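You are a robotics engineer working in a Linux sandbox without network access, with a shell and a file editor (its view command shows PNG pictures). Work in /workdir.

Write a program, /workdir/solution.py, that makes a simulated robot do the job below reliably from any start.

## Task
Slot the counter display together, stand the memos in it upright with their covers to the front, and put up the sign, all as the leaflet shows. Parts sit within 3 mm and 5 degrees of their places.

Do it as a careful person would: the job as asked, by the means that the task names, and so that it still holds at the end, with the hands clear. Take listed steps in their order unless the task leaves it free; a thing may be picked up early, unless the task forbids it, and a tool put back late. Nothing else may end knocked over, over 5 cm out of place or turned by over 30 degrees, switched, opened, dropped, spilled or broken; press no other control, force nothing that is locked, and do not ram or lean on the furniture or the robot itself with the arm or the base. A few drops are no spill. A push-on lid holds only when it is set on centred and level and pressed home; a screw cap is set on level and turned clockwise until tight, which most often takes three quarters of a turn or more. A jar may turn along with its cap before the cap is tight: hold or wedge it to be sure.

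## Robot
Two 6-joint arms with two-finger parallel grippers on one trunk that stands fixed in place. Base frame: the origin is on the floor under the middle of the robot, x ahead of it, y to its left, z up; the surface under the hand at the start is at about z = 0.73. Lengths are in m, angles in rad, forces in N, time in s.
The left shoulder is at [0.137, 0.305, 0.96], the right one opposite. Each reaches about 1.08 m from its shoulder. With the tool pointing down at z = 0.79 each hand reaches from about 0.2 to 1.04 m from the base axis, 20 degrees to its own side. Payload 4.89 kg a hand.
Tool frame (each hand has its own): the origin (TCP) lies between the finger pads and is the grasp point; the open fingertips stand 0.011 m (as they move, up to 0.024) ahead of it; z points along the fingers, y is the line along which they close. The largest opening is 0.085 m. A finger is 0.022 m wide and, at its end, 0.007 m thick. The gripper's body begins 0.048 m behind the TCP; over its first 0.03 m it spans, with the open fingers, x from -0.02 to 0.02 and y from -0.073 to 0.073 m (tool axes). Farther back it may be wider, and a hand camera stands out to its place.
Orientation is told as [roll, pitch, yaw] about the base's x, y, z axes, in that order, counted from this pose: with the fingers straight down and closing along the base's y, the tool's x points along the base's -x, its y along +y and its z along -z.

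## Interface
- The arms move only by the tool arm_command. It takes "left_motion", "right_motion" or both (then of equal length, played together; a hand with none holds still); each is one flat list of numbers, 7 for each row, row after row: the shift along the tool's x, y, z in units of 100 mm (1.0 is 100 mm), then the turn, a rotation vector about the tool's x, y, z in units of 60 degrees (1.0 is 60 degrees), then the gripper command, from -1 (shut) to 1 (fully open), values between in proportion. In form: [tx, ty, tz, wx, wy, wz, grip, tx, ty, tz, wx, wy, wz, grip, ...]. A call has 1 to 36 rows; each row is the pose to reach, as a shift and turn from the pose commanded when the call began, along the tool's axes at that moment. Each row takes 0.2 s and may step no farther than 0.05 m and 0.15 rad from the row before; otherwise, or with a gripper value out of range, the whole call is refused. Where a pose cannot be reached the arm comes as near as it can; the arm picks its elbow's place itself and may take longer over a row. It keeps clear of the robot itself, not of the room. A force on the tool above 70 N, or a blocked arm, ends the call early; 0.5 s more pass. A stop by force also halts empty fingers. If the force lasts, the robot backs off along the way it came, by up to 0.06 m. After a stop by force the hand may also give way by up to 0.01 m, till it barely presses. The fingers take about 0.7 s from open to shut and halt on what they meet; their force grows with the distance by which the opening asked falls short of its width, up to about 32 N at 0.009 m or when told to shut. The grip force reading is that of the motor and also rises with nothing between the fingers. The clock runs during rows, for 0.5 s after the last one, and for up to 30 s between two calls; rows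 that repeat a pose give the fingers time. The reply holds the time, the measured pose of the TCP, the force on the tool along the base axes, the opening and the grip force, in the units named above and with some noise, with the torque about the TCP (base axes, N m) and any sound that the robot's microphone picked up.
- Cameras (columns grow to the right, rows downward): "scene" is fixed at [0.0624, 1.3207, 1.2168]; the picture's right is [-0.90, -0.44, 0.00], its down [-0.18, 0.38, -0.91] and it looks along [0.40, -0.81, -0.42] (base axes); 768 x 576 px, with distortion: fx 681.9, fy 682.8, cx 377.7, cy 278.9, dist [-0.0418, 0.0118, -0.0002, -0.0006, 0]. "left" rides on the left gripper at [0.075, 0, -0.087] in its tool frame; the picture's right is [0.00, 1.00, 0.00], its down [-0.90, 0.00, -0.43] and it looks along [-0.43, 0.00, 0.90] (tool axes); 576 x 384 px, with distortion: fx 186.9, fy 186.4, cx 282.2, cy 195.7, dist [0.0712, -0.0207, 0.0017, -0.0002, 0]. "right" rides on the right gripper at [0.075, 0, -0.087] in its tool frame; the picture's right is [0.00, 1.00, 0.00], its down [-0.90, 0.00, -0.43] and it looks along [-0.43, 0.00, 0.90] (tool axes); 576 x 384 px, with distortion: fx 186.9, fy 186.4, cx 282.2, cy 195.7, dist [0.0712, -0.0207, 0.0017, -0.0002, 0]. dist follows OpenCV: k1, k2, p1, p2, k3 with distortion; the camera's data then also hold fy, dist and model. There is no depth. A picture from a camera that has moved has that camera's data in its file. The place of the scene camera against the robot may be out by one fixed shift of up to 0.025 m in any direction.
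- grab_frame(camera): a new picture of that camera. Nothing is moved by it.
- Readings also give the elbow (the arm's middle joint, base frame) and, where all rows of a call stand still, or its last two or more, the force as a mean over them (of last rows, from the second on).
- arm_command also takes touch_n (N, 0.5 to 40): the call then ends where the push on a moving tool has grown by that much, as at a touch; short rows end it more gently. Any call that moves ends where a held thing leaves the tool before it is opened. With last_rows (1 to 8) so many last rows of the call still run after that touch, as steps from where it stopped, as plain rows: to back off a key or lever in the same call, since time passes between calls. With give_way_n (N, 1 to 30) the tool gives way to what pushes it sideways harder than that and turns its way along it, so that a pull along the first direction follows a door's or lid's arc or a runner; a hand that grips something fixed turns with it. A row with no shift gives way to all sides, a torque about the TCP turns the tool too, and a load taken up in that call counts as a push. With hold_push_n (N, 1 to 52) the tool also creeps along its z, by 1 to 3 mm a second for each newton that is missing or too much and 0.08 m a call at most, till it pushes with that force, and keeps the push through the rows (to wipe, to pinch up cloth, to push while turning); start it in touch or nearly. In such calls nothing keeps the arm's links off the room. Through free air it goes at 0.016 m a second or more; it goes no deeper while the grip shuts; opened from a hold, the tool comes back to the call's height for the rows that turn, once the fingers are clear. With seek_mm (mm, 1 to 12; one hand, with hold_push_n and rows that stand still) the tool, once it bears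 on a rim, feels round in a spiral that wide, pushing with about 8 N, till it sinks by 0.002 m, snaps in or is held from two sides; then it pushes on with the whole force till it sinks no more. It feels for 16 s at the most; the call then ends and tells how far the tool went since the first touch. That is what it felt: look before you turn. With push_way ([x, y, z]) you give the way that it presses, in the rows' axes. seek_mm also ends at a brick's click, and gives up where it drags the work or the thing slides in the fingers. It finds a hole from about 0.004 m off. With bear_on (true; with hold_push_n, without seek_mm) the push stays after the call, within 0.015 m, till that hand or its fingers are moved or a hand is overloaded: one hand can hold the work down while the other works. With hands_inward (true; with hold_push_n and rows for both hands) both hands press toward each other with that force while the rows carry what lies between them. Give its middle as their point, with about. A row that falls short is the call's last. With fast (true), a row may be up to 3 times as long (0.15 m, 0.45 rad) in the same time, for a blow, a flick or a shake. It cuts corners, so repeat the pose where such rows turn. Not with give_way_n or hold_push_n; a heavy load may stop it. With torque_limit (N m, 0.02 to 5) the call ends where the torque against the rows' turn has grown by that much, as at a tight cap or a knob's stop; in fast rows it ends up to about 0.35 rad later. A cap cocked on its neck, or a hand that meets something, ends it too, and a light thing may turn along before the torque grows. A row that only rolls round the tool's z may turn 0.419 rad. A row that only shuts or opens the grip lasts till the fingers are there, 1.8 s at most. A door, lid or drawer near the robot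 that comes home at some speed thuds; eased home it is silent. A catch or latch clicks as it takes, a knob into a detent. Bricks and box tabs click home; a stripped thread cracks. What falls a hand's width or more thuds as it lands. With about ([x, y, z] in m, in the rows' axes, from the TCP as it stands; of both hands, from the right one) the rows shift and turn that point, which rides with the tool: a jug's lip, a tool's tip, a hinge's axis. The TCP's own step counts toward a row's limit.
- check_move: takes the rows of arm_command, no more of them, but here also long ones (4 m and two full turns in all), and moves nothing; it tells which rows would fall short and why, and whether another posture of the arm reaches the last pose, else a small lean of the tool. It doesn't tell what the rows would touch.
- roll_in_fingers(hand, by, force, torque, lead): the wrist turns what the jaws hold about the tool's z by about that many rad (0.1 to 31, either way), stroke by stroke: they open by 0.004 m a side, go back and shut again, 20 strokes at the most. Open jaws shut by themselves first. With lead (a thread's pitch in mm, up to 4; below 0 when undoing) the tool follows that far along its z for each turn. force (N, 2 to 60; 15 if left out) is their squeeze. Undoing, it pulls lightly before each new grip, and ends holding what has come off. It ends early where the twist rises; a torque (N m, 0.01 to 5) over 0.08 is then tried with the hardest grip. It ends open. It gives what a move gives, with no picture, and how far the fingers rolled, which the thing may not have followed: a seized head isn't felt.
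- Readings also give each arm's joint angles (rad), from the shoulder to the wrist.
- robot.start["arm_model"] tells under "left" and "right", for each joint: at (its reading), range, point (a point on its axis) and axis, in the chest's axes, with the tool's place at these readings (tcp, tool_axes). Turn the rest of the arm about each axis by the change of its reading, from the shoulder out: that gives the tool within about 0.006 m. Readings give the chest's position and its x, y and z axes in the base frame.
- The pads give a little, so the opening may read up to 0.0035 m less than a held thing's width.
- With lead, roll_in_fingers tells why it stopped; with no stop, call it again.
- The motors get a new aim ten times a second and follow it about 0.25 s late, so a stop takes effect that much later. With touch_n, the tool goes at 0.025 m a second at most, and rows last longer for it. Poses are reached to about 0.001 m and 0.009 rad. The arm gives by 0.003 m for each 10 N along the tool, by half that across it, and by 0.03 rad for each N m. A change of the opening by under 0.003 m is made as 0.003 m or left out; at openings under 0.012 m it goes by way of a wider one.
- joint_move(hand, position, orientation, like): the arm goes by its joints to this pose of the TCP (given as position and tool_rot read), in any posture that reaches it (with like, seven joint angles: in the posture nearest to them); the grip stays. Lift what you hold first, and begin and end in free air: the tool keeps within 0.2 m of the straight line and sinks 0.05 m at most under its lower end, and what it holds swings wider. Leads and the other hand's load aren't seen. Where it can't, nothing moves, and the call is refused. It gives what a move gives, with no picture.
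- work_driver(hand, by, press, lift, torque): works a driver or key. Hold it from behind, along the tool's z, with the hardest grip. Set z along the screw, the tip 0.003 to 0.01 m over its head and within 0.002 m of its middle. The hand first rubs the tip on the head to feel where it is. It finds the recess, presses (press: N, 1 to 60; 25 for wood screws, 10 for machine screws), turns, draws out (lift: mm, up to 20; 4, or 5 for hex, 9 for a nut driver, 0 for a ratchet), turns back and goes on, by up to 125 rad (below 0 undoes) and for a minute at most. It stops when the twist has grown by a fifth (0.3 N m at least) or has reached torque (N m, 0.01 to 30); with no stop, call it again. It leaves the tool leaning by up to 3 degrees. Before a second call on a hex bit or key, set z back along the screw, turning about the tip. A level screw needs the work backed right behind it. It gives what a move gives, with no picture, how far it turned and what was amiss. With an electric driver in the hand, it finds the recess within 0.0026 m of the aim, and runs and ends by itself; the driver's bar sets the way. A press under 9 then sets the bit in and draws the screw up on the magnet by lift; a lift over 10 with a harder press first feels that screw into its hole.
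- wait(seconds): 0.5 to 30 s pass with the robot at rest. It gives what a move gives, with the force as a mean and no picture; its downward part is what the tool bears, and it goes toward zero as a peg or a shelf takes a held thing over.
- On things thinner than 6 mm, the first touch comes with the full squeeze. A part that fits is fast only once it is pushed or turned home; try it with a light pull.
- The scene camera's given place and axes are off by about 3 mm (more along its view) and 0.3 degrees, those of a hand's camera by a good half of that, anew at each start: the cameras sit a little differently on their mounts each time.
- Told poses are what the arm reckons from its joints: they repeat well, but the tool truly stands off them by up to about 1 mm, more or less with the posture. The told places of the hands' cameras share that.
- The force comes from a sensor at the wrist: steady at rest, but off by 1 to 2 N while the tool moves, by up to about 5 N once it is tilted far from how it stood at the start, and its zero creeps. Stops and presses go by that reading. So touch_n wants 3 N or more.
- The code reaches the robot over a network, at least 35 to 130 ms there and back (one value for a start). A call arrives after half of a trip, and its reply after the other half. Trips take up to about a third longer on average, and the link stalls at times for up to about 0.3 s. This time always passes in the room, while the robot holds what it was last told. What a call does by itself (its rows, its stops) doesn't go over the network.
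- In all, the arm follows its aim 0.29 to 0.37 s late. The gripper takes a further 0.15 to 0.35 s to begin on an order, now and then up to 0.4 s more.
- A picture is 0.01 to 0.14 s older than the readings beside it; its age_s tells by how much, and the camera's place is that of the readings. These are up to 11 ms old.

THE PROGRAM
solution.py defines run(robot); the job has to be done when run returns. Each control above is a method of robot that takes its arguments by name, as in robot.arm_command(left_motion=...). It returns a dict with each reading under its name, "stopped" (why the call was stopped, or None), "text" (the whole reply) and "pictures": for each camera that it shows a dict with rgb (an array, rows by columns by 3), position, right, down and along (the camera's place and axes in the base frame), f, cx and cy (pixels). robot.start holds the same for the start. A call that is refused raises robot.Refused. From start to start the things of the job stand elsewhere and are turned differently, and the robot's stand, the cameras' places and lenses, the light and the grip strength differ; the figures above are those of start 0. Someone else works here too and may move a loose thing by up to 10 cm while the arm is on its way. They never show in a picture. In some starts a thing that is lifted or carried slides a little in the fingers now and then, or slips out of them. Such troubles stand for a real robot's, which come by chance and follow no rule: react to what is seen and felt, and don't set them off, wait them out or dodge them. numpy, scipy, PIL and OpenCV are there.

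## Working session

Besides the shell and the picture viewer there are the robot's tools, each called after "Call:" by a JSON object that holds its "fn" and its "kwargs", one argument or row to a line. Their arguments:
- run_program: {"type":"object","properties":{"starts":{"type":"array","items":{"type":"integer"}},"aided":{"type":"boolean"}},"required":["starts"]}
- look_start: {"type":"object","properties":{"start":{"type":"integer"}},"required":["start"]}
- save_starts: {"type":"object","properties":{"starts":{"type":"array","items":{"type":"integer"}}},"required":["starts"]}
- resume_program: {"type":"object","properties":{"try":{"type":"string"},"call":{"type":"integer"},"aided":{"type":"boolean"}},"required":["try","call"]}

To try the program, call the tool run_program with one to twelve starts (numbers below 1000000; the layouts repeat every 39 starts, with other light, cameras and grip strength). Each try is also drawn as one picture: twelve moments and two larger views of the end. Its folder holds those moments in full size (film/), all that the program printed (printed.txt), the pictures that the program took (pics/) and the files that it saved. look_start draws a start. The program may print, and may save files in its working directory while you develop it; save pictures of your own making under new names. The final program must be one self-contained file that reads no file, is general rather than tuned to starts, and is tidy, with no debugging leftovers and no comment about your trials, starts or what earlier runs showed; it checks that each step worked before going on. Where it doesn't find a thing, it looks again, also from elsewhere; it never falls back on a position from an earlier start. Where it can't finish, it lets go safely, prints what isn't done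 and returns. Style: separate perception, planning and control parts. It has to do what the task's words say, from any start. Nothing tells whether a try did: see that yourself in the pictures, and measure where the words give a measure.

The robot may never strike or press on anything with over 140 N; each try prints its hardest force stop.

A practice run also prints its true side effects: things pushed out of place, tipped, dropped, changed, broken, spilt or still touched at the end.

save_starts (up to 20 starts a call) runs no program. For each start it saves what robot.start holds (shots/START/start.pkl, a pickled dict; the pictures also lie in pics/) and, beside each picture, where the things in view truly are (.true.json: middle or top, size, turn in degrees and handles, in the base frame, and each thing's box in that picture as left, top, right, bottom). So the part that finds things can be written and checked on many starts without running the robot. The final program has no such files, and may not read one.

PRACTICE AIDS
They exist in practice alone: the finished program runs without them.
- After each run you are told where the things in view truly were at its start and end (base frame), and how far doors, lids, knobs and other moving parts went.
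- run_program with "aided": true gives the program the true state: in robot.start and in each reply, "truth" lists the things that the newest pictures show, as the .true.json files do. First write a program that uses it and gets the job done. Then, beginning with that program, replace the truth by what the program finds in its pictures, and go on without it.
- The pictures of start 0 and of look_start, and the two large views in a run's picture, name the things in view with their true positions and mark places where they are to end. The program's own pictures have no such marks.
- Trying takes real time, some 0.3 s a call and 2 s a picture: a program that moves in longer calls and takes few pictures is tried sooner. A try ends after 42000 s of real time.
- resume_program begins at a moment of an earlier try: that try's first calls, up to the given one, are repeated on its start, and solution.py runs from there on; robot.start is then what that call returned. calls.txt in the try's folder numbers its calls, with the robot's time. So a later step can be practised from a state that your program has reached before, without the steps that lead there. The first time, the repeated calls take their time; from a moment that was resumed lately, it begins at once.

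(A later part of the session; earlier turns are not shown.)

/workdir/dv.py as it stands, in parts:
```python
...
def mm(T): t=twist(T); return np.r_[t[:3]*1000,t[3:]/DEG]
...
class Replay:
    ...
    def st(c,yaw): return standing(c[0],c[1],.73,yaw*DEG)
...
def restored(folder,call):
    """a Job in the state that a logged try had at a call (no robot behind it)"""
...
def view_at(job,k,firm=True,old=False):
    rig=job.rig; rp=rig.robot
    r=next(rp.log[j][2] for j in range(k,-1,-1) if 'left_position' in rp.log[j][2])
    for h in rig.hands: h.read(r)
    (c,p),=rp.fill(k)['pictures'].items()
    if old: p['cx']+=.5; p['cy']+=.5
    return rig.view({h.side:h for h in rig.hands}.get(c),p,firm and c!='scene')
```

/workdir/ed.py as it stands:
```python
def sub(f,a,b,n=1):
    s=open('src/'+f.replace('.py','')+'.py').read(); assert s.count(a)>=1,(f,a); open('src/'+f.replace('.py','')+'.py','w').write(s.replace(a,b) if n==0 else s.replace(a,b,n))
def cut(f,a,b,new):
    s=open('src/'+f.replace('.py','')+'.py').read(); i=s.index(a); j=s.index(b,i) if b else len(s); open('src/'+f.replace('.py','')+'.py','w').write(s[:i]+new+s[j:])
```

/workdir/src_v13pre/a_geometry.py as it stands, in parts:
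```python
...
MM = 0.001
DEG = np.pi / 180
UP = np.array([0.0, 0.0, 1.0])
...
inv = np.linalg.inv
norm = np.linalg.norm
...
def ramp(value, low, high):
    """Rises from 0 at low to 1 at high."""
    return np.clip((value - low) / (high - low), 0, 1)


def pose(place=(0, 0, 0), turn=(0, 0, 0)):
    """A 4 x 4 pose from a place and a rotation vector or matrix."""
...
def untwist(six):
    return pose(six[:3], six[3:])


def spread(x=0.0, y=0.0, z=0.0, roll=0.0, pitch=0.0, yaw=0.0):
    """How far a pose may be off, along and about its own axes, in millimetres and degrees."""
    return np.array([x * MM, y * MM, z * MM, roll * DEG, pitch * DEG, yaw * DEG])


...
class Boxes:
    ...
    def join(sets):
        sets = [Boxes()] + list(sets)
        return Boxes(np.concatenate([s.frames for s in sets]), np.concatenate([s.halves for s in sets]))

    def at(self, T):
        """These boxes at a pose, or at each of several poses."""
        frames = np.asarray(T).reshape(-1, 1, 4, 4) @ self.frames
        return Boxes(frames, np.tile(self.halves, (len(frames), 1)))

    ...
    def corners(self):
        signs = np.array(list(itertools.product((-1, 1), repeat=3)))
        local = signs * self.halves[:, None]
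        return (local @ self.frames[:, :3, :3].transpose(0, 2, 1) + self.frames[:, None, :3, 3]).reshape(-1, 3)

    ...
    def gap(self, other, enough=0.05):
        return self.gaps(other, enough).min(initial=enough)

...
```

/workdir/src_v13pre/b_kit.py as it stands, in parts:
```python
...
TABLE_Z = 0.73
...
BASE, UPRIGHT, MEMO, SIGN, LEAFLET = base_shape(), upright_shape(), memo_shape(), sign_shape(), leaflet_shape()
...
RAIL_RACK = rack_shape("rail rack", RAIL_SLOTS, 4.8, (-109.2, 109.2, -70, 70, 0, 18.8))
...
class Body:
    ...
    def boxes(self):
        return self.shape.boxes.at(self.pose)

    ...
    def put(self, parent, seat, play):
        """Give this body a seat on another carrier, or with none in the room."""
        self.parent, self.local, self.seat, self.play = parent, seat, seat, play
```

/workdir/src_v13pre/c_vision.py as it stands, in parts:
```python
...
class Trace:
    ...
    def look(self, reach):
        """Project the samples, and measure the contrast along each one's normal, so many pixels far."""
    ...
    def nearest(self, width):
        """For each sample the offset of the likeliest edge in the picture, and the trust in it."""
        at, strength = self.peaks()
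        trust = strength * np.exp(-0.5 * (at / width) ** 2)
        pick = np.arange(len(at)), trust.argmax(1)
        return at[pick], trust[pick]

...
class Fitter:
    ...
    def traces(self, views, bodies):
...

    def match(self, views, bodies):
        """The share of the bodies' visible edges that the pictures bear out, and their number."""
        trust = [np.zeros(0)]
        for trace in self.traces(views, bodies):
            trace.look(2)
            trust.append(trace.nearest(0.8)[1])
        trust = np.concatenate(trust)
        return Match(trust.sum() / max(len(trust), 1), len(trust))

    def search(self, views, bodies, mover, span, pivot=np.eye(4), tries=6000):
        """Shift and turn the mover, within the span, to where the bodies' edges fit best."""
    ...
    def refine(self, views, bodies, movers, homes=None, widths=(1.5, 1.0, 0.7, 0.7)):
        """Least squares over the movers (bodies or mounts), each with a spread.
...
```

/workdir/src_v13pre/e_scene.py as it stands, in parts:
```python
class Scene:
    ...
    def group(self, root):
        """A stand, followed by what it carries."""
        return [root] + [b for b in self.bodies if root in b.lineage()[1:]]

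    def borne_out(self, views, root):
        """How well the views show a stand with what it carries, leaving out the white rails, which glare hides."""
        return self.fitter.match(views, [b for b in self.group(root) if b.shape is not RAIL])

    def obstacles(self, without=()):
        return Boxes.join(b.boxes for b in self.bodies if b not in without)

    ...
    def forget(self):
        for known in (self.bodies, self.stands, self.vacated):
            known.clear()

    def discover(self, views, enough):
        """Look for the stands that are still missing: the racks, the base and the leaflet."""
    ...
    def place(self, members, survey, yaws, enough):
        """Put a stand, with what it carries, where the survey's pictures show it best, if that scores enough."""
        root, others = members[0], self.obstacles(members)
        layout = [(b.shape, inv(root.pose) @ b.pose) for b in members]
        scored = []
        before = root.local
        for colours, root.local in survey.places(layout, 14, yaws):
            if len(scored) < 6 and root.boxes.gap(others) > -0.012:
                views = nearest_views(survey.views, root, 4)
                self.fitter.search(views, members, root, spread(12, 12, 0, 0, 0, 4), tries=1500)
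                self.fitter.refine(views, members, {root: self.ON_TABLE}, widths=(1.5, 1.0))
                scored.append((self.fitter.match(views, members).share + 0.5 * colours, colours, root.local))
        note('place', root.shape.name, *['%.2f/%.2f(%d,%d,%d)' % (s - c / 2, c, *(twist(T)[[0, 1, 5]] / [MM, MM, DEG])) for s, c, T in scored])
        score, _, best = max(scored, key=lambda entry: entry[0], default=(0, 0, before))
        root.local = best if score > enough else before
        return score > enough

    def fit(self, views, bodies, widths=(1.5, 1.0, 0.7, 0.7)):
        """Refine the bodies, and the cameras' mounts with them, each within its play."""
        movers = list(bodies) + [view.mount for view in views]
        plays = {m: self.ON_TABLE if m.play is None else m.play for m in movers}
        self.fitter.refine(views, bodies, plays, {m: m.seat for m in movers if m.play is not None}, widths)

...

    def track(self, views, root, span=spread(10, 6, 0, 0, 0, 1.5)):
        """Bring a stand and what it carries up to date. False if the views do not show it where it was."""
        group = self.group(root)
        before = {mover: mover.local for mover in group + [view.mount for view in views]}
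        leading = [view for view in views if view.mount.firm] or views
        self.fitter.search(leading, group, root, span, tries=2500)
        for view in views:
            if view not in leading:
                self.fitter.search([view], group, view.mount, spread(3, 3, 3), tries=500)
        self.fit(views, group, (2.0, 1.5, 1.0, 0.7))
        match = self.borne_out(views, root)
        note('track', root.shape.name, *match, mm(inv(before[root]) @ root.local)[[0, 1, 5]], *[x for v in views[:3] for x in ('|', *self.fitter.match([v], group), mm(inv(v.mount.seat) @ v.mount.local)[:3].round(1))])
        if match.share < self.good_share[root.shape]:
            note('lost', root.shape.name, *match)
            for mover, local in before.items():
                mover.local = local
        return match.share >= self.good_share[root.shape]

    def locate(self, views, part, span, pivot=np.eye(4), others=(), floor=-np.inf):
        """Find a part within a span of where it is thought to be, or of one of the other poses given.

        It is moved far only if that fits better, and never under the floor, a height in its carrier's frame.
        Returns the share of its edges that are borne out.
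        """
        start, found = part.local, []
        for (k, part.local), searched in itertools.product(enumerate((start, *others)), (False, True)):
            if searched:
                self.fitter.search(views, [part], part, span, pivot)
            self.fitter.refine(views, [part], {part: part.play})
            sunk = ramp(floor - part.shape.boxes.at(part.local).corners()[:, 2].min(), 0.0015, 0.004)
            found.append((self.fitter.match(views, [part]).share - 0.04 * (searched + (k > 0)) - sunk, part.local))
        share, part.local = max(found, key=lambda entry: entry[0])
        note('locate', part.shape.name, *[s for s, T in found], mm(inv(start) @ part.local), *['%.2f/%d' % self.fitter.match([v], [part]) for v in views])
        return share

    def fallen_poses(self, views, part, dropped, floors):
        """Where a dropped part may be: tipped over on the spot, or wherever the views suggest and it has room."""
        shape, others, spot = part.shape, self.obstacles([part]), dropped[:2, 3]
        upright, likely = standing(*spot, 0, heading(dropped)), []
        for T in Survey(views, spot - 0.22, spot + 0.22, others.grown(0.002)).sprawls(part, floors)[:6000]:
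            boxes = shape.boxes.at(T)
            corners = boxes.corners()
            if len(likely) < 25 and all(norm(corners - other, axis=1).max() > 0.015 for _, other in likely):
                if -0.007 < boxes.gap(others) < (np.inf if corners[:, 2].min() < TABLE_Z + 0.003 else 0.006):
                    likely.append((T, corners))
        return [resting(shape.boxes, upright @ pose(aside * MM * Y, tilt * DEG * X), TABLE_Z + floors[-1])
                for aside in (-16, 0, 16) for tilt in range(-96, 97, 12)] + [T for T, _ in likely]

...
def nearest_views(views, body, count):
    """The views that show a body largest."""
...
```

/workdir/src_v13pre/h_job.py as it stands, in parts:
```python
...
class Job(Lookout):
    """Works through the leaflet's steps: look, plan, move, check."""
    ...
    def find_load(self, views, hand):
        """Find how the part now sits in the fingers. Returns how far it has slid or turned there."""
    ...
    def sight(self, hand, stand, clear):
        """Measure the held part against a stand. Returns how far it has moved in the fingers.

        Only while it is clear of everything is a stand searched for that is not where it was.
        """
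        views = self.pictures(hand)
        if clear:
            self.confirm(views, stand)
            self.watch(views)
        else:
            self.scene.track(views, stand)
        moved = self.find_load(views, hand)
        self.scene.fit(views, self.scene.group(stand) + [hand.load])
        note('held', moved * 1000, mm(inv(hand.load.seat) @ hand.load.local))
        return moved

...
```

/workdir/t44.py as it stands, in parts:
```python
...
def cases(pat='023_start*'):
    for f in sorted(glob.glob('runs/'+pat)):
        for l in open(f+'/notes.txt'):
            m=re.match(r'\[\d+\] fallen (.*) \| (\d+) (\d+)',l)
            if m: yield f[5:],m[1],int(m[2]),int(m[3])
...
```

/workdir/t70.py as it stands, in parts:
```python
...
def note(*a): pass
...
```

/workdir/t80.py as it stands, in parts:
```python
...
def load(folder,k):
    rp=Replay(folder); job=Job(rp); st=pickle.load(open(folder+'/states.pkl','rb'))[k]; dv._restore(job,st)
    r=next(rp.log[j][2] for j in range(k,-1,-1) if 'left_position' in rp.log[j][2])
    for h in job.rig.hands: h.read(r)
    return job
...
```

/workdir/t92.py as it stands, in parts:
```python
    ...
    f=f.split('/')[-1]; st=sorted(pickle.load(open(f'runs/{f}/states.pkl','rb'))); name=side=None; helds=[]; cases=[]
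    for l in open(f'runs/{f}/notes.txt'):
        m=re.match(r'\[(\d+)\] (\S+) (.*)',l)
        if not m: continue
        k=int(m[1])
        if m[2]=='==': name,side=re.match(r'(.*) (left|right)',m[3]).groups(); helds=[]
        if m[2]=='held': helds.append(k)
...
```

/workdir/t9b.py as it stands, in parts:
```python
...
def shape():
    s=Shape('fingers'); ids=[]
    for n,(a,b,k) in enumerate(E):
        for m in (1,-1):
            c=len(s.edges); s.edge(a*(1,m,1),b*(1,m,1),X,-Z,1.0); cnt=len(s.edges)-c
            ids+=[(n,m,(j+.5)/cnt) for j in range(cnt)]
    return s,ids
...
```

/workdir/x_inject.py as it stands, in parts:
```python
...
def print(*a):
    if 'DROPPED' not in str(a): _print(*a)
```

View /workdir/v/a.jpg

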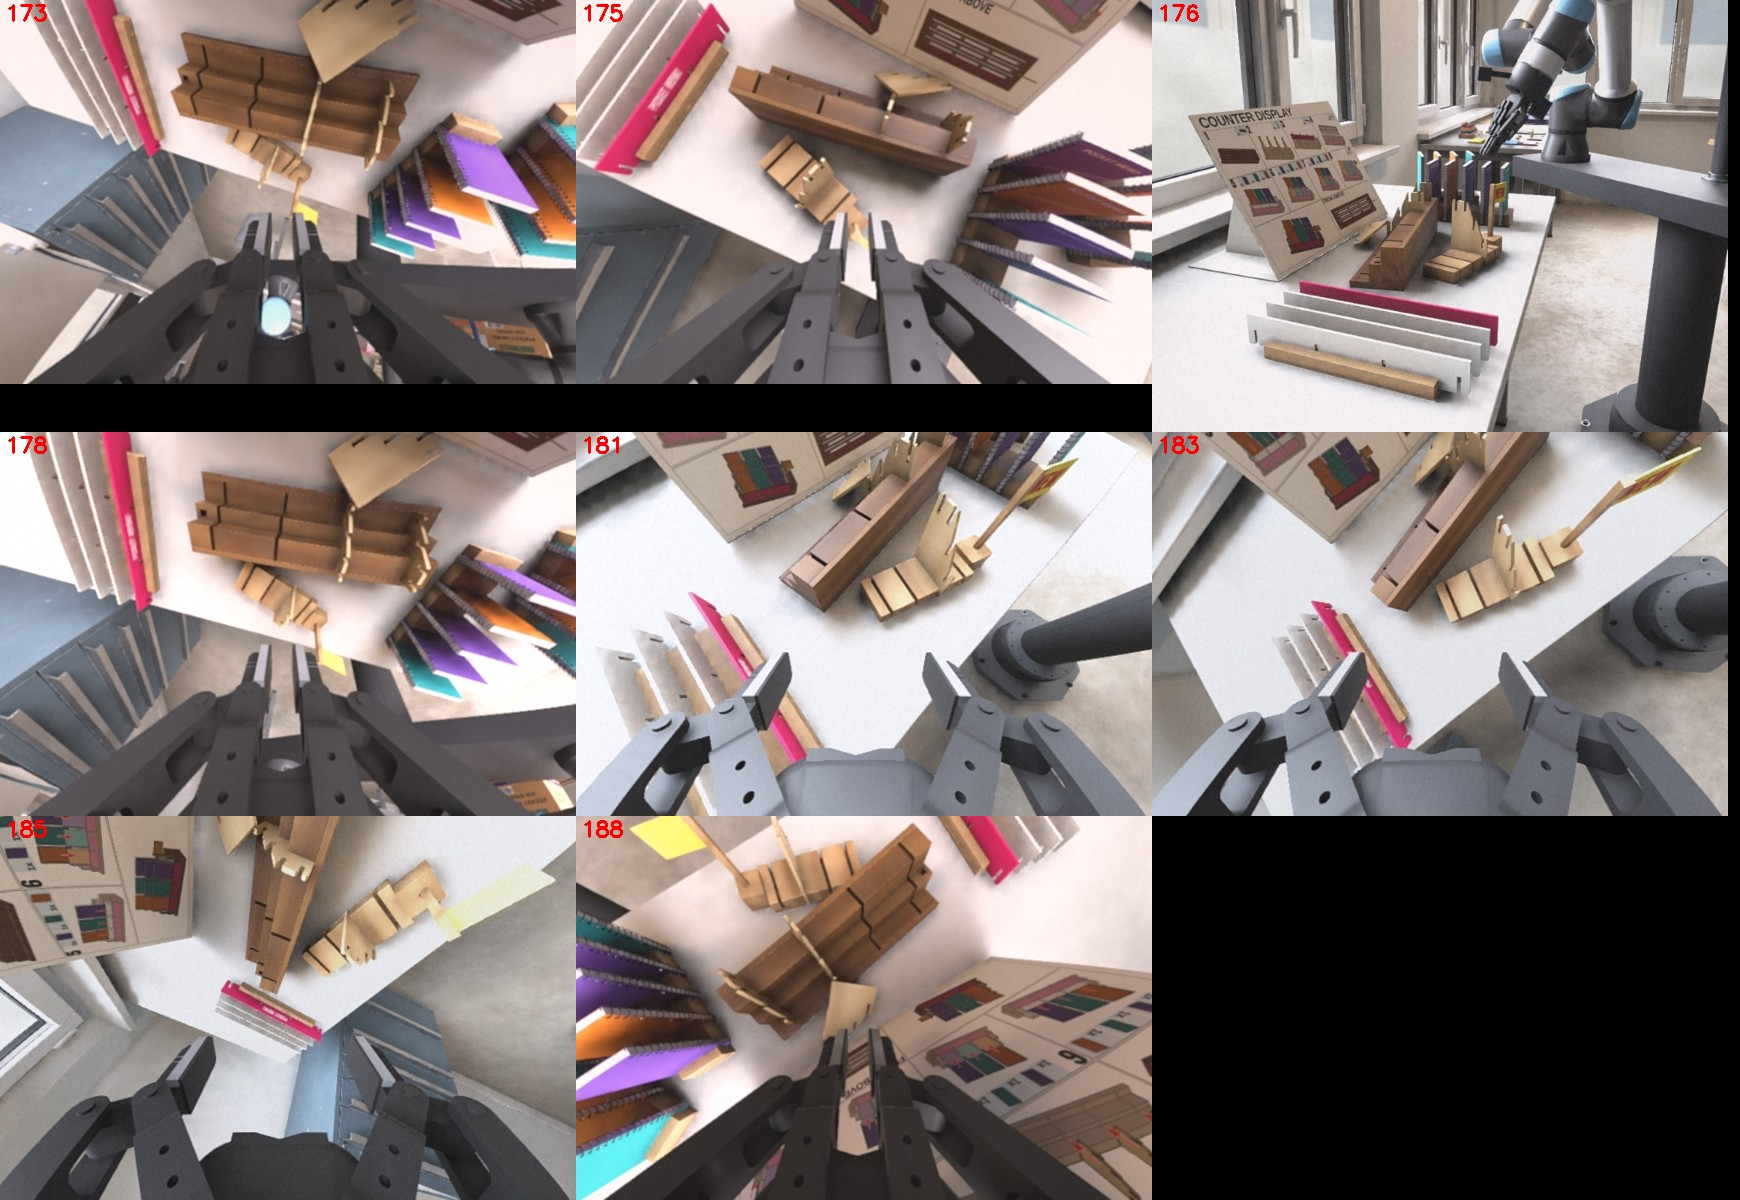

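```bash
cd /workdir && export OMP_NUM_THREADS=1; ulimit -v 1400000; cat > t93.py <<'E'
from dv import *
import dv
job=restored('032_start407',364); S=job.scene; root=S.stands[RAIL_RACK]; rp=job.rig.robot
print([(k,rp.log[k][1]) for k in range(365,378) if rp.log[k][0]=='grab_frame'])
G=S.group(root); keep={b:b.local for b in G}
for k in (366,370):
    if rp.log[k][0]!='grab_frame': continue
    for d in range(-30,41,5):
        for b in G: b.local=keep[b]
        root.local=keep[root]@pose(d*MM*X)
        v=view_at(job,k,True)
        S.fitter.search([v],G,root,spread(0,6,0,0,0,1.5),tries=2500); S.fit([v],G,(2,1.5,1,.7))
        print(k,d,mm(inv(keep[root])@root.local)[[0,1,5]],'%.3f/%d'%S.borne_out([v],root),'%.3f/%d'%S.fitter.match([v],G))
E
python3 t93.py; grep -h "track" runs/032_start*/notes.txt | python3 -c "
import sys,re
import numpy as np
n=0;big=[]
for l in sys.stdin:
    m=re.match(r'\[(\d+)\] track (\D+) ([\d.]+) (\d+) \[\s*(\S+)\s+(\S+)\s+(\S+?)\s*\]',l)
    if m:
        n+=1
        if abs(float(m[5]))>3: big.append(l[:70].strip())
print(n,len(big)); print('\n'.join(big))"
```

```text
[(367, {'camera': 'left'}), (368, {'camera': 'scene'}), (370, {'camera': 'left'}), (377, {'camera': 'left'})]
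370 -30 [-27.41   0.46  -0.09] 0.564/180 0.374/403
370 -25 [-23.7    0.46  -0.16] 0.541/182 0.361/410
370 -20 [-18.69   0.44  -0.13] 0.549/190 0.367/420
370 -15 [-13.6    0.41  -0.14] 0.538/198 0.364/426
370 -10 [-7.03  0.36 -0.2 ] 0.522/204 0.357/435
370 -5 [-3.6   0.37 -0.15] 0.535/206 0.370/437
370 0 [ 0.17  0.39 -0.18] 0.540/208 0.374/438
370 5 [ 7.64  0.16 -0.03] 0.510/216 0.360/451
370 10 [14.21  0.22 -0.04] 0.492/224 0.350/455
370 15 [21.49  0.1  -0.03] 0.494/228 0.345/459
370 20 [27.94  0.17 -0.05] 0.487/235 0.343/469
370 25 [33.64  0.04  0.01] 0.462/241 0.333/479
370 30 [36.88  0.19 -0.08] 0.456/242 0.334/479
370 35 [40.49  0.2  -0.1 ] 0.440/258 0.329/495
370 40 [40.5   0.12 -0.02] 0.439/258 0.329/495
1942 7
[28] track long memo rack 0.77 994 [-3.21 -1.11 -0.12] | 0.78 507 [0.
[368] track rail rack 0.51 218 [12.29  0.67 -0.15] | 0.36 492 [ 0.  -0
[370] track rail rack 0.47 235 [16.71 -0.32 -0.01] | 0.33 470 [-0.   0
[823] track rail rack 0.64 756 [-3.01 -0.46  0.1 ] | 0.50 530 [ 0.7  0
[873] track rail rack 0.48 149 [ 5.56  0.27 -0.1 ] | 0.38 273 [ 0.  -0
[875] track rail rack 0.50 148 [-3.57 -0.28  0.09] | 0.40 260 [-0.   0
[28] track long memo rack 0.67 943 [ 3.37 -0.98  0.21] | 0.66 458 [ 0.
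```

```bash
cd /workdir && cat ed.py && cat > e_tmp.py <<'E'
from ed import *
sub('src/e_scene.py','''                scored.append((self.fitter.match(views, members).share + 0.5 * colours, colours, root.local))
''','''                share, count = self.fitter.match(views, members)
                scored.append((share * ramp(count, 0, 150) + 0.5 * colours, colours, root.local))
''')
cut('src/e_scene.py','    def track(self','    def locate(self','''    def track(self, views, root, span=spread(10, 6, 0, 0, 0, 1.5)):
        """Bring a stand and what it carries up to date. False if the views do not show it where it was.

        It is moved far along its length, which some views hardly show, only if that fits clearly better.
        """
        group = self.group(root)
        before = {mover: mover.local for mover in group + [view.mount for view in views]}
        leading = [view for view in views if view.mount.firm] or views

        def restore(state):
            for mover, local in state.items():
                mover.local = local

        def fitted(within):
            restore(before)
            self.fitter.search(leading, group, root, within, tries=2500)
            for view in views:
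                if view not in leading:
                    self.fitter.search([view], group, view.mount, spread(3, 3, 3), tries=500)
            self.fit(views, group, (2.0, 1.5, 1.0, 0.7))
            note('track', root.shape.name, *self.borne_out(views, root), mm(inv(before[root]) @ root.local)[[0, 1, 5]], *[x for v in views[:3] for x in ('|', *self.fitter.match([v], group), mm(inv(v.mount.seat) @ v.mount.local)[:3].round(1))])
            return self.borne_out(views, root).share, {mover: mover.local for mover in before}

        share, after = fitted(span)
        if abs((inv(before[root]) @ root.local)[0, 3]) > 0.003:
            near_share, near = fitted(span * (0, 1, 1, 1, 1, 1))
            if near_share > share - 0.04:
                share, after = near_share, near
        shown = share >= self.good_share[root.shape]
        note('' if shown else 'lost', root.shape.name, share)
        restore(after if shown else before)
        return shown

''')
sub('src/e_scene.py','''    def fallen_poses(self''','''    def locate_lengthwise(self, views, rail):
        """Slide a rail along itself if its ends and notches, which alone tell of that, fit clearly better there."""
        shifts, start, shares = np.arange(-45, 46) * MM, rail.local, []
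        for shift in shifts:
            rail.local = start @ pose(shift * X)
            share, count = self.fitter.match(views, [rail], across=True)
            shares.append(share * ramp(count, 0, 40))
        best, near = np.argmax(shares), np.array(shares)[abs(shifts) < 0.0035].max()
        note('lengthwise', shifts[best] / MM, shares[best], near)
        rail.local = rail.seat = start @ pose(shifts[best] * X) if shares[best] > max(0.4, near + 0.1) else start

    def fallen_poses(self''')
sub('src/c_vision.py','''    def match(self, views, bodies):
        """The share of the bodies' visible edges that the pictures bear out, and their number."""
        trust = [np.zeros(0)]
        for trace in self.traces(views, bodies):
            trace.look(2)
            trust.append(trace.nearest(0.8)[1])
''','''    def match(self, views, bodies, across=False):
        """The share of the bodies' visible edges (or of those across x) that the pictures show, and their number."""
        trust = [np.zeros(0)]
        for trace in self.traces(views, bodies):
            trace.look(2)
            trust.append(trace.nearest(0.8)[1][abs(trace.edges[:, 1, 0]) < (0.5 if across else np.inf)])
''')
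sub('src/h_job.py','''        moved = self.find_load(views, hand)
        self.scene.fit(''','''        moved = self.find_load(views, hand)
        if clear and hand.load.shape in RAILS:
            self.scene.locate_lengthwise(views, hand.load)
        self.scene.fit(''')
E
python3 e_tmp.py && sed -i "s/        note('' if shown else 'lost', root.shape.name, share)/        note('lost', root.shape.name, share) if not shown else None/" src/e_scene.py && grep -n "note('lost'" src/e_scene.py; cat dry.py | head -120
```

```text
def sub(f,a,b,n=1):
    s=open('src/'+f.replace('.py','')+'.py').read(); assert s.count(a)>=1,(f,a); open('src/'+f.replace('.py','')+'.py','w').write(s.replace(a,b) if n==0 else s.replace(a,b,n))
def cut(f,a,b,new):
    s=open('src/'+f.replace('.py','')+'.py').read(); i=s.index(a); j=s.index(b,i) if b else len(s); open('src/'+f.replace('.py','')+'.py','w').write(s[:i]+new+s[j:])
"""dry.py first last [jitter] : the real control flow on a kinematic stand-in robot, perception stubbed. seed%39 = layout"""
from t4 import *
import dv, io, contextlib, traceback
dv.note=lambda *a: None
exec(open('state.py').read(), dv.__dict__)
LAY=pickle.load(open('layouts.pkl','rb'))
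dv._keep=lambda *a: ''; dv._force=lambda *a: 0; dv.View=lambda *a: None; dv.align_hand_camera=lambda *a: None
def layout(i):
    if i not in LAY: return world(i)[0], pickle.load(open(f'shots/{i}/start.pkl','rb'))
    f,k=LAY[i]; start=pickle.load(open(f'runs/{f}/log.pkl','rb'))[0][2]
    job=Job(type('R',(),{'start':start})); dv._restore(job,pickle.load(open(f'runs/{f}/states.pkl','rb'))[k]); return job.scene,start
def bulk(S,root): return Boxes.join(b.boxes for b in S.group(root))
def room(S,root): return bulk(S,root).gap(S.obstacles(S.group(root)))
def jitter(S,rng,k):
    roots=list(S.stands.values()); c=np.mean([r.pose[:3,3] for r in roots],0)
    G=pose(c+np.r_[rng.uniform(-.015,.015,2)*k,0],(0,0,rng.uniform(-2,2)*DEG*k))@pose(-c)
    for r in roots: r.local=G@r.local
    for r in roots:
        old,g=r.local,min(room(S,r),.015)
        for _ in range(20):
            r.local=old@standing(*rng.uniform(-.015,.015,2)*k,0,rng.uniform(-10,10)*DEG*k*(r.shape is not LEAFLET))
            if room(S,r)>=g: break
        else: r.local=old
class Fake:
    class Refused(Exception): pass
    def __init__(s,start,out):
        s.start=dict(start); s.start['pictures']={'left':None,'right':None}; s.width={'left':0,'right':0}; s.out=out; s.calls=0; s.rows=0
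        H=[Hand(x,start) for x in s.width]; s.T={h.side:h.pose for h in H}; s.open={h.side:h.opening for h in H}
    def arm_command(s,**kw):
        side='left' if 'left_motion' in kw else 'right'; job=s.job; hand=job.rig.hands[side=='right']; s.calls+=1
        rows=np.reshape(kw[side+'_motion'],(-1,7)); Ts=np.array([s.T[side]@untwist(np.r_[r[:3]*.1,r[3:6]*60*DEG]) for r in rows]); reply={'stopped':None}; s.rows+=len(rows)
        for A,B in zip([s.T[side],*Ts],Ts):
            d=twist(inv(A)@B)
            if norm(d[:3])>.05 or norm(d[3:])>.15: raise s.Refused('step')
        q=hand.arm.joints(Ts); bad=~((q>hand.arm.limits[:,0])&(q<hand.arm.limits[:,1])).all(1)
        where='/'.join(f.name for f in traceback.extract_stack()[-7:-2] if f.name not in('go','swing','take_route','<lambda>','insist'))
        if bad.any(): Ts=Ts[:bad.argmax()]; reply['out of reach']=1; s.out.append('SHORT:'+where)
        elif q[:,2].min()<.1: s.out.append('STRETCH%.2f:'%q[:,2].min()+where)
        st=job.step; base=job.scene.stands.get(BASE)
        if 'touch_n' in kw and hand.load and st and len(Ts) and Ts[-1][2,3]<s.T[side][2,3]:
            at=(inv(base.pose@st.home)@Ts@hand.load.local)[:,:3,3]; hit=(at[:,2]<0)&(norm(at[:,:2],axis=1)<.01)
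            if hit.any(): Ts=Ts[:hit.argmax()+1]; reply['stopped']='touch'
        w=(rows[-1,6]+1)/2*WIDEST
        if w>s.width[side]: s.width[side]=0
        s.open[side]=max(w,s.width[side])
        if len(Ts):
            if job.scene.bodies and 'press' not in where:
                skip=[hand.load,st and st.part]+([base] if 'shift_base' in where else [])
                if hand.load is base: skip+=job.scene.group(base)
                ob=Boxes.join([job.scene.obstacles(skip),Paths.TABLE]); o=job.rig.other(hand).boxes(0,0)
                for name,g in (('grip',hand.tool(False).at(Ts).gap(Boxes.join([ob,o]))),('arm',hand.arm.links(hand.arm.joints(Ts)).gap(Boxes.join([ob,o]))+.002),
                               ('load',1 if 'touch_n' in kw or not hand.load or 'settle' in where or 'close_on' in where or 'take' in where or 'shift_base' in where else hand.load.shape.boxes.at(Ts@hand.load.local).gap(ob))):
                    if g<-.002: s.out.append('HIT-%s%.0f:%s(%s)'%(name,g*1000,where,st and st.name))
            s.T[side]=Ts[-1]
            job.moved(hand,where)
        for x in s.T:
            reply[x+'_position']=s.T[x][:3,3]; reply[x+'_tool_rot']=Rotation.from_matrix(s.T[x][:3,:3]@FINGERS_DOWN).as_euler('xyz'); reply[x+'_grip_width']=s.open[x]
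        return reply
class Dry(Job):
    P_SLIP,P_MOVE,P_DROP,P_BLOCK=0.04,0.5,0.0,0.03
    def __init__(s,seed,k):
        s.rng=rng=np.random.default_rng(seed); W,start=layout(seed%39); jitter(W,rng,k); s.out=[]; s.step=None; s.strains=[]
        robot=Fake(start,s.out); super().__init__(robot); robot.job=s; S=s.scene; s.away={}; s.lying={}
        s.move_at=rng.choice([0,0,0,1,2]) if rng.random()<s.P_MOVE else -1
        s.rig.look=lambda *a,**k: None
        def discover(views,enough):
            if len(views)<8 and rng.random()<.2: return False
            S.bodies[:]=W.bodies; S.stands.update(W.stands); return True
        def find_again(views,root): root.local=s.away.pop(root,root.local); return True
        def locate(views,part,span,pivot=np.eye(4),others=(),floor=-np.inf):
            if part in s.lying: return .7 if part.parent is None else .1
            if part.parent in [h.frame for h in s.rig.hands]:
                fresh,part.fresh=getattr(part,'fresh',0),0
                if fresh or (rng.random()<s.P_SLIP and s.height(s.step)>s.step.entry+.02):
                    d=spread(.7,0,.7,0,.4,0)*rng.normal(size=6) if fresh and rng.random()>s.P_SLIP else spread(2,0,0,0,3,0)*rng.normal(size=6)-spread(0,0,6)*rng.random()
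                    P=pose(inv(part.local)[:3,3]); part.local=part.local@P@untwist(d)@inv(P)
            elif part.parent is S.stands[BASE]:
                h=s.height(s.step); part.local=s.step.home
                if FITS[part.shape].snug and rng.random()<.5: part.local=shifted(s.step.home,max(h,.0015*rng.random())*UP)
            elif getattr(part,'was_in',None) is not part.parent: return .1
            return .7
        def find_fallen(views,part,dropped,floors):
            part.parent=None; part.local=s.lying.get(part,dropped); return .7*(part in s.lying)
        S.discover,S.find_again,S.locate,S.find_fallen=discover,find_again,locate,find_fallen
        S.track=lambda views,root,*a: root not in s.away
        S.out_of_place=lambda views: [(r,.1) for r in s.away]
        S.fitter.match=lambda *a: Match(.7,500)
        for n in ('fit','fit_all','read_memos','read_name_rail','align_camera'): setattr(S,n,lambda *a: None)
    def moved(s,hand,where):
        S,rng,part=s.scene,s.rng,hand.load
        if part and part.shape is not BASE and s.rig.robot.width[hand.side] and ('take' in where.split('/') or 'move' in where) and 'close_on' not in where and rng.random()<s.P_DROP:
            s.rig.robot.width[hand.side]=s.rig.robot.open[hand.side]=0; part.was_in=part.origin[0]
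            if 'take' in where.split('/'): s.out.append('(slipped back)'); return
            T=part.pose; at=np.array([part.origin[0].pose,S.stands[BASE].pose][rng.integers(2)][:2,3]); table=S.footprint()
            for n in range(2000):
                L=resting(part.shape.boxes,standing(*(at+rng.normal(size=2)*.12),0,rng.uniform(0,7))@pose(turn=rng.choice((-90,90))*DEG*X)@pose(-part.shape.middle),TABLE_Z)
                if part.shape.boxes.at(L).gap(S.obstacles([part]))>.002 and cv2.pointPolygonTest(table,carry(L,part.shape.middle)[:2].tolist(),True)>0: break
            s.lying[part]=L; s.out.append('(dropped %s gap %.0f)'%(part.shape.name,1000*part.shape.boxes.at(L).gap(S.obstacles([part]))))
    def close_on(s,pick,goal):
        s.rig.robot.width[pick.hand.side]=0
        grip=s.rig.grip
        def shut(hand,o): s.rig.robot.width[hand.side]=pick.width; grip(hand,o)
        s.rig.grip=shut
        try: super().close_on(pick,goal)
        finally: del s.rig.grip
        pick.part.fresh=1; s.lying.pop(pick.part,None)
    def lay_down(s,hand):
        part=hand.load; super().lay_down(hand); s.out.append('(laid down)'); T=s.lost[part]
        s.lying[part]=resting(part.shape.boxes,T if abs(T[2,1])>.9 else standing(*T[:2,3],0,heading(T))@pose(turn=90*DEG*X),TABLE_Z)
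    def drag(s,part):
        super().drag(part); s.out.append('(drag %d)'%(part in s.lost)); s.lying[part]=part.local
    def insert(s,hand,step,early):
        s.strains.append((float(s.planner.strain(hand,raised(s.scene.stands[BASE].pose@step.home@hand.pick().grasp,early,step.entry+.008))),step.name))
        return s.rng.random()>s.P_BLOCK and super().insert(hand,step,early)
    def hand_over(s,*a,**k):
        r=super().hand_over(*a,**k); s.out.append('>' if r else 'x>'); return r
    def carry_out(s,step,attempt):
        s.step=step; S,rng=s.scene,s.rng
        if not attempt and s.steps.index(step)==s.move_at:
            root=S.stands[rng.choice([BASE,BASE,BASE,RAIL_RACK,UPRIGHT_RACK,LONG_RACK,SHORT_RACK])]; old=root.local; table=S.footprint()Traceback (most recent call last):
  File "/workdir/e_tmp.py", line 2, in <module>
    sub('src/e_scene.py','''                scored.append((self.fitter.match(views, members).share + 0.5 * colours, colours, root.local))
    ~~~^^^^^^^^^^^^^^^^^^^^^^^^^^^^^^^^^^^^^^^^^^^^^^^^^^^^^^^^^^^^^^^^^^^^^^^^^^^^^^^^^^^^^^^^^^^^^^^^^^^^^^^^^^^^^^^^^^^^^^^^^^^^^^^^^^
    ''','''                share, count = self.fitter.match(views, members)
    ^^^^^^^^^^^^^^^^^^^^^^^^^^^^^^^^^^^^^^^^^^^^^^^^^^^^^^^^^^^^^^^^^^^^^^^
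                    scored.append((share * ramp(count, 0, 150) + 0.5 * colours, colours, root.local))
                    ^^^^^^^^^^^^^^^^^^^^^^^^^^^^^^^^^^^^^^^^^^^^^^^^^^^^^^^^^^^^^^^^^^^^^^^^^^^^^^^^^
    ''')
    ^^^^
  File "/workdir/ed.py", line 2, in sub
    s=open('src/'+f.replace('.py','')+'.py').read(); assert s.count(a)>=1,(f,a); open('src/'+f.replace('.py','')+'.py','w').write(s.replace(a,b) if n==0 else s.replace(a,b,n))
      ~~~~^^^^^^^^^^^^^^^^^^^^^^^^^^^^^^^^^^
FileNotFoundError: [Errno 2] No such file or directory: 'src/src/e_scene.py'
```

```bash
cd /workdir && sed -i "s#'src/#'#g" e_tmp.py && python3 e_tmp.py && sed -i "s/        note('' if shown else 'lost', root.shape.name, share)/        note('lost', root.shape.name, share) if not shown else None/" src/e_scene.py && grep -n "note('lost'" src/e_scene.py; sed -i "s/for n in ('fit','fit_all',/for n in ('locate_lengthwise','fit','fit_all',/" dry.py
export OMP_NUM_THREADS=1; ulimit -v 1400000; cat > t93.py <<'E'
from dv import *
import dv
job=restored('032_start407',364); S=job.scene; root=S.stands[RAIL_RACK]; rp=job.rig.robot; T0=root.local
for k in (367,370):
    v=view_at(job,k,True); print(S.track([v],root), mm(inv(T0)@root.local))
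E
python3 t93.py; cat t86.py | head -30
```

```text
122:        note('lost', root.shape.name, share) if not shown else None
track rail rack 0.5103933516204727 218 [12.29  0.67 -0.15] | 0.3612143711414342 492 [ 0.  -0.1  0. ]
track rail rack 0.5459744299731242 208 [ 0.4   0.76 -0.09] | 0.3912567564202832 471 [ 0. -0.  0.]
True [ 0.4   0.76  0.   -0.   -0.   -0.09]
track rail rack 0.502025245125233 214 [ 1.23 -0.43 -0.07] | 0.3592090733729657 445 [ 0.   0.2 -0.1]
True [ 1.63  0.32 -0.   -0.   -0.   -0.16]
from dv import *
import dv,sys
dv.note=lambda *a: None
for f,cands in (('032_start436',[(818,-207,-139),(819,-267,36),(841,-217,-148)]),('032_start405',[(959,-178,-136),(961,-188,-126)]),('026_start366',[(956,-173,-136),(590,948,136)])):
    call=sorted(pickle.load(open(f'runs/{f}/states.pkl','rb')))[1]
    job=restored(f,call); S=job.scene; L=S.stands[LEAFLET]
    rp=job.rig.robot
    V=[view_at(job,k,False) for k in range(1,20) if rp.log[k][0]=='grab_frame']
    for x,y,t in cands:
        L.local=standing(x*MM,y*MM,TABLE_Z,t*DEG); vs=nearest_views(V,L,4)
        S.fitter.search(vs,[L],L,spread(5,5,0,0,0,2),tries=1500); S.fitter.refine(vs,[L],{L:S.ON_TABLE},widths=(1.5,1))
        print(f,x,y,t,S.fitter.match(vs,[L]),S.fitter.match(V,[L]),[tuple(np.round(S.fitter.match([v],[L]),2).tolist()) for v in V])
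```

```bash
cd /workdir && export OMP_NUM_THREADS=1; ulimit -v 1400000; cat > t94.py <<'E'
from dv import *
import dv,sys
for f in sys.argv[1:]:
    f=f.split('/')[-1]
    dv.note=lambda *a: None
    call=sorted(pickle.load(open(f'runs/{f}/states.pkl','rb')))[1]
    job=restored(f,call); S=job.scene; rp=job.rig.robot; was={sh:b.pose for sh,b in S.stands.items()}
    job.rig.calibrated=False
    V=[view_at(job,k,False) for k in range(1,40) if rp.log[k][0]=='grab_frame'][:7]
    S.forget(); ok=S.discover(V,.6)
    print(f,ok,*['%s %s'%(sh.name[:2],mm(inv(was[sh])@b.pose)[[0,1,5]].round()) for sh,b in S.stands.items()],flush=True)
E
(python3 t94.py 032_start436 032_start405 032_start402 032_start403 032_start406 032_start407 > o1.txt 2>&1 &) ; cat > t95.py <<'E'
from dv import *
import dv,sys,re,copy,time
dv.note=lambda *a: None
rng=np.random.default_rng(0)
for f in sys.argv[1:]:
    f=f.split('/')[-1]; st=sorted(pickle.load(open(f'runs/{f}/states.pkl','rb'))); name=side=None; helds=[]; cases=[]
    for l in open(f'runs/{f}/notes.txt'):
        m=re.match(r'\[(\d+)\] (\S+) (.*)',l)
        if not m: continue
        k=int(m[1])
        if m[2]=='==': name,side=re.match(r'(.*) (left|right)',m[3]).groups(); helds=[]
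        if m[2]=='held': helds.append(k)
        if m[2]=='aimed' and 'rail' in name and len(helds)>1: cases.append((name,helds[-2],helds[-1])); helds=[]
    for name,k0,k1 in cases:
        if st[-1]<=k1: continue
        job=restored(f,next(k for k in st if k>k1)); S=job.scene; base=S.stands[BASE]; rp=job.rig.robot; step=next(s for s in job.steps if s.name==name); part=step.part
        if part not in S.bodies: continue
        k=k1
        ks=[j for j in range(k-2,k+1) if rp.log[j][0]=='grab_frame']; V=[view_at(job,j,j==ks[0]) for j in ks]
        hand=next(h for h in job.rig.hands if h.side==rp.log[ks[0]][1]['camera']); hand.load=part
        local=inv(hand.pose)@base.pose@step.home@pose((step.entry+.006)*UP); S.track(V,base); out=[]; t=time.time()
        for d in (0,rng.uniform(8,40)*rng.choice((-1,1))):
            part.put(hand.frame,local@pose(d*MM*X),Job.HELD_PLAY)
            job.find_load(V,hand); a=mm(inv(local)@part.local)[0]; S.locate_lengthwise(V,part); S.fit(V,S.group(base)+[part])
            out.append('%+.0f -> %+.1f -> %+.1f (%.2f)'%(d,a,mm(inv(local)@part.local)[0],S.fitter.match(V,[part]).share))
        print(f[4:],name,k,len(V),' | '.join(out),'%.1fs'%(time.time()-t),flush=True)
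E
python3 t95.py 032_start407 032_start402 032_start415 032_start419 032_start435 032_start422; cat o1.txt
```

```text
start407 name rail 275 3 +0 -> +0.2 -> +0.3 (0.76) | +28 -> +22.5 -> +0.4 (0.76) 2.1s
start407 rail 1 340 3 +0 -> -0.2 -> -0.2 (0.73) | -9 -> -0.2 -> -0.2 (0.73) 1.4s
start407 rail 2 386 3 +0 -> +0.3 -> -29.1 (0.68) | -9 -> -7.8 -> -29.1 (0.67) 3.0s
start407 rail 2 498 3 +0 -> -0.9 -> -29.1 (0.69) | +37 -> +35.9 -> +35.2 (0.51) 3.7s
start407 rail 2 612 3 +0 -> +1.4 -> -36.5 (0.70) | +27 -> +27.4 -> +26.9 (0.52) 3.4s
start407 rail 2 939 3 +0 -> +0.6 -> +1.1 (0.52) | +25 -> +25.5 -> +25.7 (0.62) 2.1s
start402 name rail 258 3 +0 -> +0.7 -> +0.6 (0.78) | -38 -> -37.0 -> +0.6 (0.78) 2.2s
start402 rail 1 300 3 +0 -> +0.0 -> +0.0 (0.69) | +8 -> +0.0 -> -0.0 (0.70) 1.4s
start402 rail 2 345 3 +0 -> +0.5 -> +0.3 (0.67) | +35 -> +36.4 -> +0.3 (0.67) 2.4s
start402 rail 3 392 3 +0 -> +0.9 -> +0.9 (0.68) | -31 -> -29.4 -> +0.8 (0.68) 2.3s
start415 name rail 290 3 +0 -> -0.1 -> -0.1 (0.78) | -14 -> -14.6 -> -0.2 (0.77) 1.3s
start415 rail 1 339 3 +0 -> +0.0 -> +0.0 (0.74) | +25 -> +26.0 -> +0.0 (0.74) 1.3s
start415 rail 2 387 3 +0 -> -0.4 -> -0.5 (0.66) | -18 -> -15.7 -> -0.5 (0.66) 2.3s
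start415 rail 3 427 3 +0 -> -1.8 -> -1.8 (0.72) | -9 -> -1.8 -> -1.8 (0.72) 1.2s
start419 name rail 297 3 +0 -> +0.2 -> +0.1 (0.75) | -12 -> -3.7 -> -3.5 (0.68) 1.6s
start419 rail 1 344 3 +0 -> +0.2 -> +0.4 (0.71) | +29 -> +17.7 -> +0.2 (0.72) 2.7s
start419 rail 2 388 3 +0 -> +0.3 -> +0.1 (0.62) | +28 -> +26.4 -> +0.1 (0.62) 2.5s
start419 rail 3 438 3 +0 -> +0.1 -> +0.2 (0.63) | -40 -> -39.5 -> +0.2 (0.63) 2.5s
start435 name rail 290 3 +0 -> +0.4 -> +0.3 (0.78) | -39 -> -39.6 -> +0.3 (0.78) 2.5s
start435 rail 1 336 3 +0 -> -0.4 -> -0.4 (0.61) | +29 -> +30.0 -> -0.5 (0.61) 2.5s
start435 rail 2 376 3 +0 -> -0.5 -> -0.5 (0.56) | +30 -> +31.5 -> -0.5 (0.56) 3.9s
start435 rail 3 419 3 +0 -> -0.4 -> -0.5 (0.59) | -12 -> -0.5 -> -0.4 (0.59) 2.7s
start422 name rail 281 3 +0 -> +0.1 -> +0.2 (0.67) | +31 -> +31.2 -> +0.3 (0.68) 2.7s
start422 rail 1 322 3 +0 -> -0.2 -> -0.1 (0.66) | +18 -> +17.2 -> -0.0 (0.66) 2.3s
start422 rail 2 370 3 +0 -> -0.5 -> -0.5 (0.60) | +24 -> +23.5 -> -0.5 (0.61) 2.3s
start422 rail 3 414 3 +0 -> +0.4 -> +0.4 (0.70) | +38 -> +38.4 -> +0.4 (0.70) 2.5s
032_start436 True ra [-0. -3.  0.] lo [   5.   -0. -180.] sh [-1.  0.  1.] up [ 0. -2. -0.] ba [ 0. -0. -0.] le [  33.   49. -177.]
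032_start405 True ra [ 0. -0. -1.] lo [ 0. -0.  0.] sh [-5.  0. -0.] up [ 0. -2. -1.] ba [ 0. -0.  0.] le [-1. -3. -0.]
032_start402 True ra [-1. -1. -0.] lo [-0.  0. -0.] sh [-0.  0.  0.] up [ 0. -1. -0.] ba [-0. -0.  0.] le [-1. -2. -0.]
032_start403 True ra [ 1. -2. -0.] lo [  4.  -0. 180.] sh [-1. -0.  0.] up [-0. -1.  0.] ba [ 0.  0. -0.] le [-1. -0.  0.]
032_start406 True ra [-0. -1. -0.] lo [-0.  0. -0.] sh [-1.  0.  0.] up [ 0. -1.  0.] ba [ 0. -0. -0.] le [-1. -4. -1.]
```

```bash
cd /workdir && export OMP_NUM_THREADS=1; ulimit -v 1400000; sed -i 's/abs(shifts) < 0.0035/abs(shifts) < 0.0025/' src/e_scene.py; cat > t96.py <<'E'
from dv import *
import dv,sys,time
dv.note=lambda *a: None
f='032_start430'; job=restored(f,169); S=job.scene; rp=job.rig.robot
print(sorted(pickle.load(open(f'runs/{f}/states.pkl','rb'))))
part,dropped=next(iter(job.lost.items())); others=S.obstacles([part])
for a,b in ((169,188),(241,260),(277,295),(347,366)):
    V=[view_at(job,k,False) for k in range(a+1,b+1) if rp.log[k][0]=='grab_frame']; S.track(V[:3],S.stands[BASE])
    shape=part.shape; pivot=pose(shape.middle); part.parent=None
    def fitted(start, spans):
        part.local = start
        for span in spans: S.fitter.search(nearest_views(V, part, 4), [part], part, span, pivot, 800)
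        S.fitter.refine(V, [part], {part: spread(3, 3, 3, 3, 3, 3)})
        share, count = S.fitter.match(V, [part])
        sunk = max(-part.boxes.gap(others), TABLE_Z - part.boxes.corners()[:, 2].min())
        return share * ramp(count, 0, 60 * len(V)) - 0.3 * ramp(sunk, 0.005, 0.014), part.local
    spans=(spread(0, 10, 0, 7, 0, 7), spread(9, 0, 6, 0, 5, 0), spread(0, 6, 0, 3, 0, 3))
    T=untwist(np.array([820.96*MM,-110.18*MM,757.99*MM,28.74*DEG,-128.75*DEG,98.3*DEG])); out=[]
    for i in range(5): s,T=fitted(T,spans); out.append(s)
    true=T; print(b,'from found',np.array(out),mm(T),'corners z',np.sort(shape.boxes.at(T).corners()[:,2])[[0,1,2,3,-1]]*1000-730, 'axes z',T[2,:3])
    t=time.time(); P=S.fallen_poses(V,part,dropped,(0,0.012)); found=sorted((fitted(T,spans) for T in P),key=lambda e:-e[0]); print('t',time.time()-t)
    def off(T): return norm(shape.boxes.at(T).corners()-shape.boxes.at(true).corners(),axis=1).max()*1000
    print('  nearest seeds',np.sort([off(T) for T in P])[:4],'after',[(i,round(s,2),round(off(T))) for i,(s,T) in enumerate(found) if off(T)<50])
    for s,T in found[:5]:
        out=[s]
        for i in range(3): s,T=fitted(T,spans); out.append(s)
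        print('  ',np.array(out),round(off(T)))
E
python3 t96.py
```

```text
[4, 52, 67, 111, 157, 169, 205, 241, 277, 312, 347, 385, 420, 455, 491, 566, 573, 644, 689, 745, 795, 840, 880, 916, 953, 987, 1021, 1058, 1096, 1132, 1167, 1205, 1211]Traceback (most recent call last):
  File "/workdir/t96.py", line 6, in <module>
    part,dropped=next(iter(job.lost.items())); others=S.obstacles([part])
                 ~~~~^^^^^^^^^^^^^^^^^^^^^^^^
StopIteration
```

```bash
cd /workdir && export OMP_NUM_THREADS=1; ulimit -v 1400000; sed -i 's/restored(f,169)/restored(f,205)/' t96.py; python3 t96.py
```

```text
[4, 52, 67, 111, 157, 169, 205, 241, 277, 312, 347, 385, 420, 455, 491, 566, 573, 644, 689, 745, 795, 840, 880, 916, 953, 987, 1021, 1058, 1096, 1132, 1167, 1205, 1211]
188 from found [0.59 0.59 0.59 0.59 0.59] [ 821.74 -111.16  763.82   32.12 -130.12   92.93] corners z [-1.01  0.62  0.71  0.89 51.97] axes z [ 0.45 -0.83 -0.32]
t 12.095660924911499
  nearest seeds [20.43 72.12 91.64 94.33] after [(2, np.float64(0.31), 26)]
   [0.35 0.36 0.35 0.34] 154
   [0.32 0.41 0.45 0.44] 158
   [0.31 0.32 0.31 0.3 ] 30
   [0.31 0.34 0.34 0.33] 416
   [0.29 0.29 0.29 0.29] 448
260 from found [0.61 0.6  0.61 0.61 0.6 ] [ 821.65 -111.05  763.35   32.21 -129.89   92.8 ] corners z [-1.38  0.14  0.29  0.32 51.64] axes z [ 0.46 -0.83 -0.32]
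t 13.210936069488525
  nearest seeds [20.06 63.29 69.77 92.77] after [(0, np.float64(0.43), 16)]
   [0.43 0.54 0.61 0.6 ] 0
   [0.31 0.2  0.22 0.2 ] 100
   [0.28 0.28 0.21 0.25] 139
   [0.27 0.21 0.1  0.11] 96
   [0.26 0.27 0.26 0.25] 134
295 from found [0.59 0.59 0.59 0.59 0.59] [ 821.54 -111.16  763.73   32.19 -130.12   92.66] corners z [-1.33  0.34  0.42  0.62 51.95] axes z [ 0.45 -0.83 -0.32]
t 12.628188371658325
  nearest seeds [ 20.4   71.82  92.52 121.64] after [(0, np.float64(0.39), 17)]
   [0.39 0.53 0.59 0.59] 0
   [0.38 0.41 0.41 0.41] 159
   [0.3  0.3  0.31 0.3 ] 442
   [0.28 0.27 0.29 0.28] 149
   [0.27 0.18 0.19 0.19] 456
366 from found [0.6 0.6 0.6 0.6 0.6] [ 821.74 -111.09  763.69   32.25 -130.05   92.42] corners z [-1.48  0.17  0.25  0.43 52.01] axes z [ 0.46 -0.83 -0.32]
t 13.435904502868652
  nearest seeds [121.45 124.46 125.32 125.52] after []
   [0.28 0.28 0.29 0.29] 446
   [0.28 0.28 0.28 0.29] 417
   [0.27 0.28 0.28 0.28] 413
   [0.27 0.26 0.29 0.24] 423
   [0.25 0.25 0.25 0.25] 429
```

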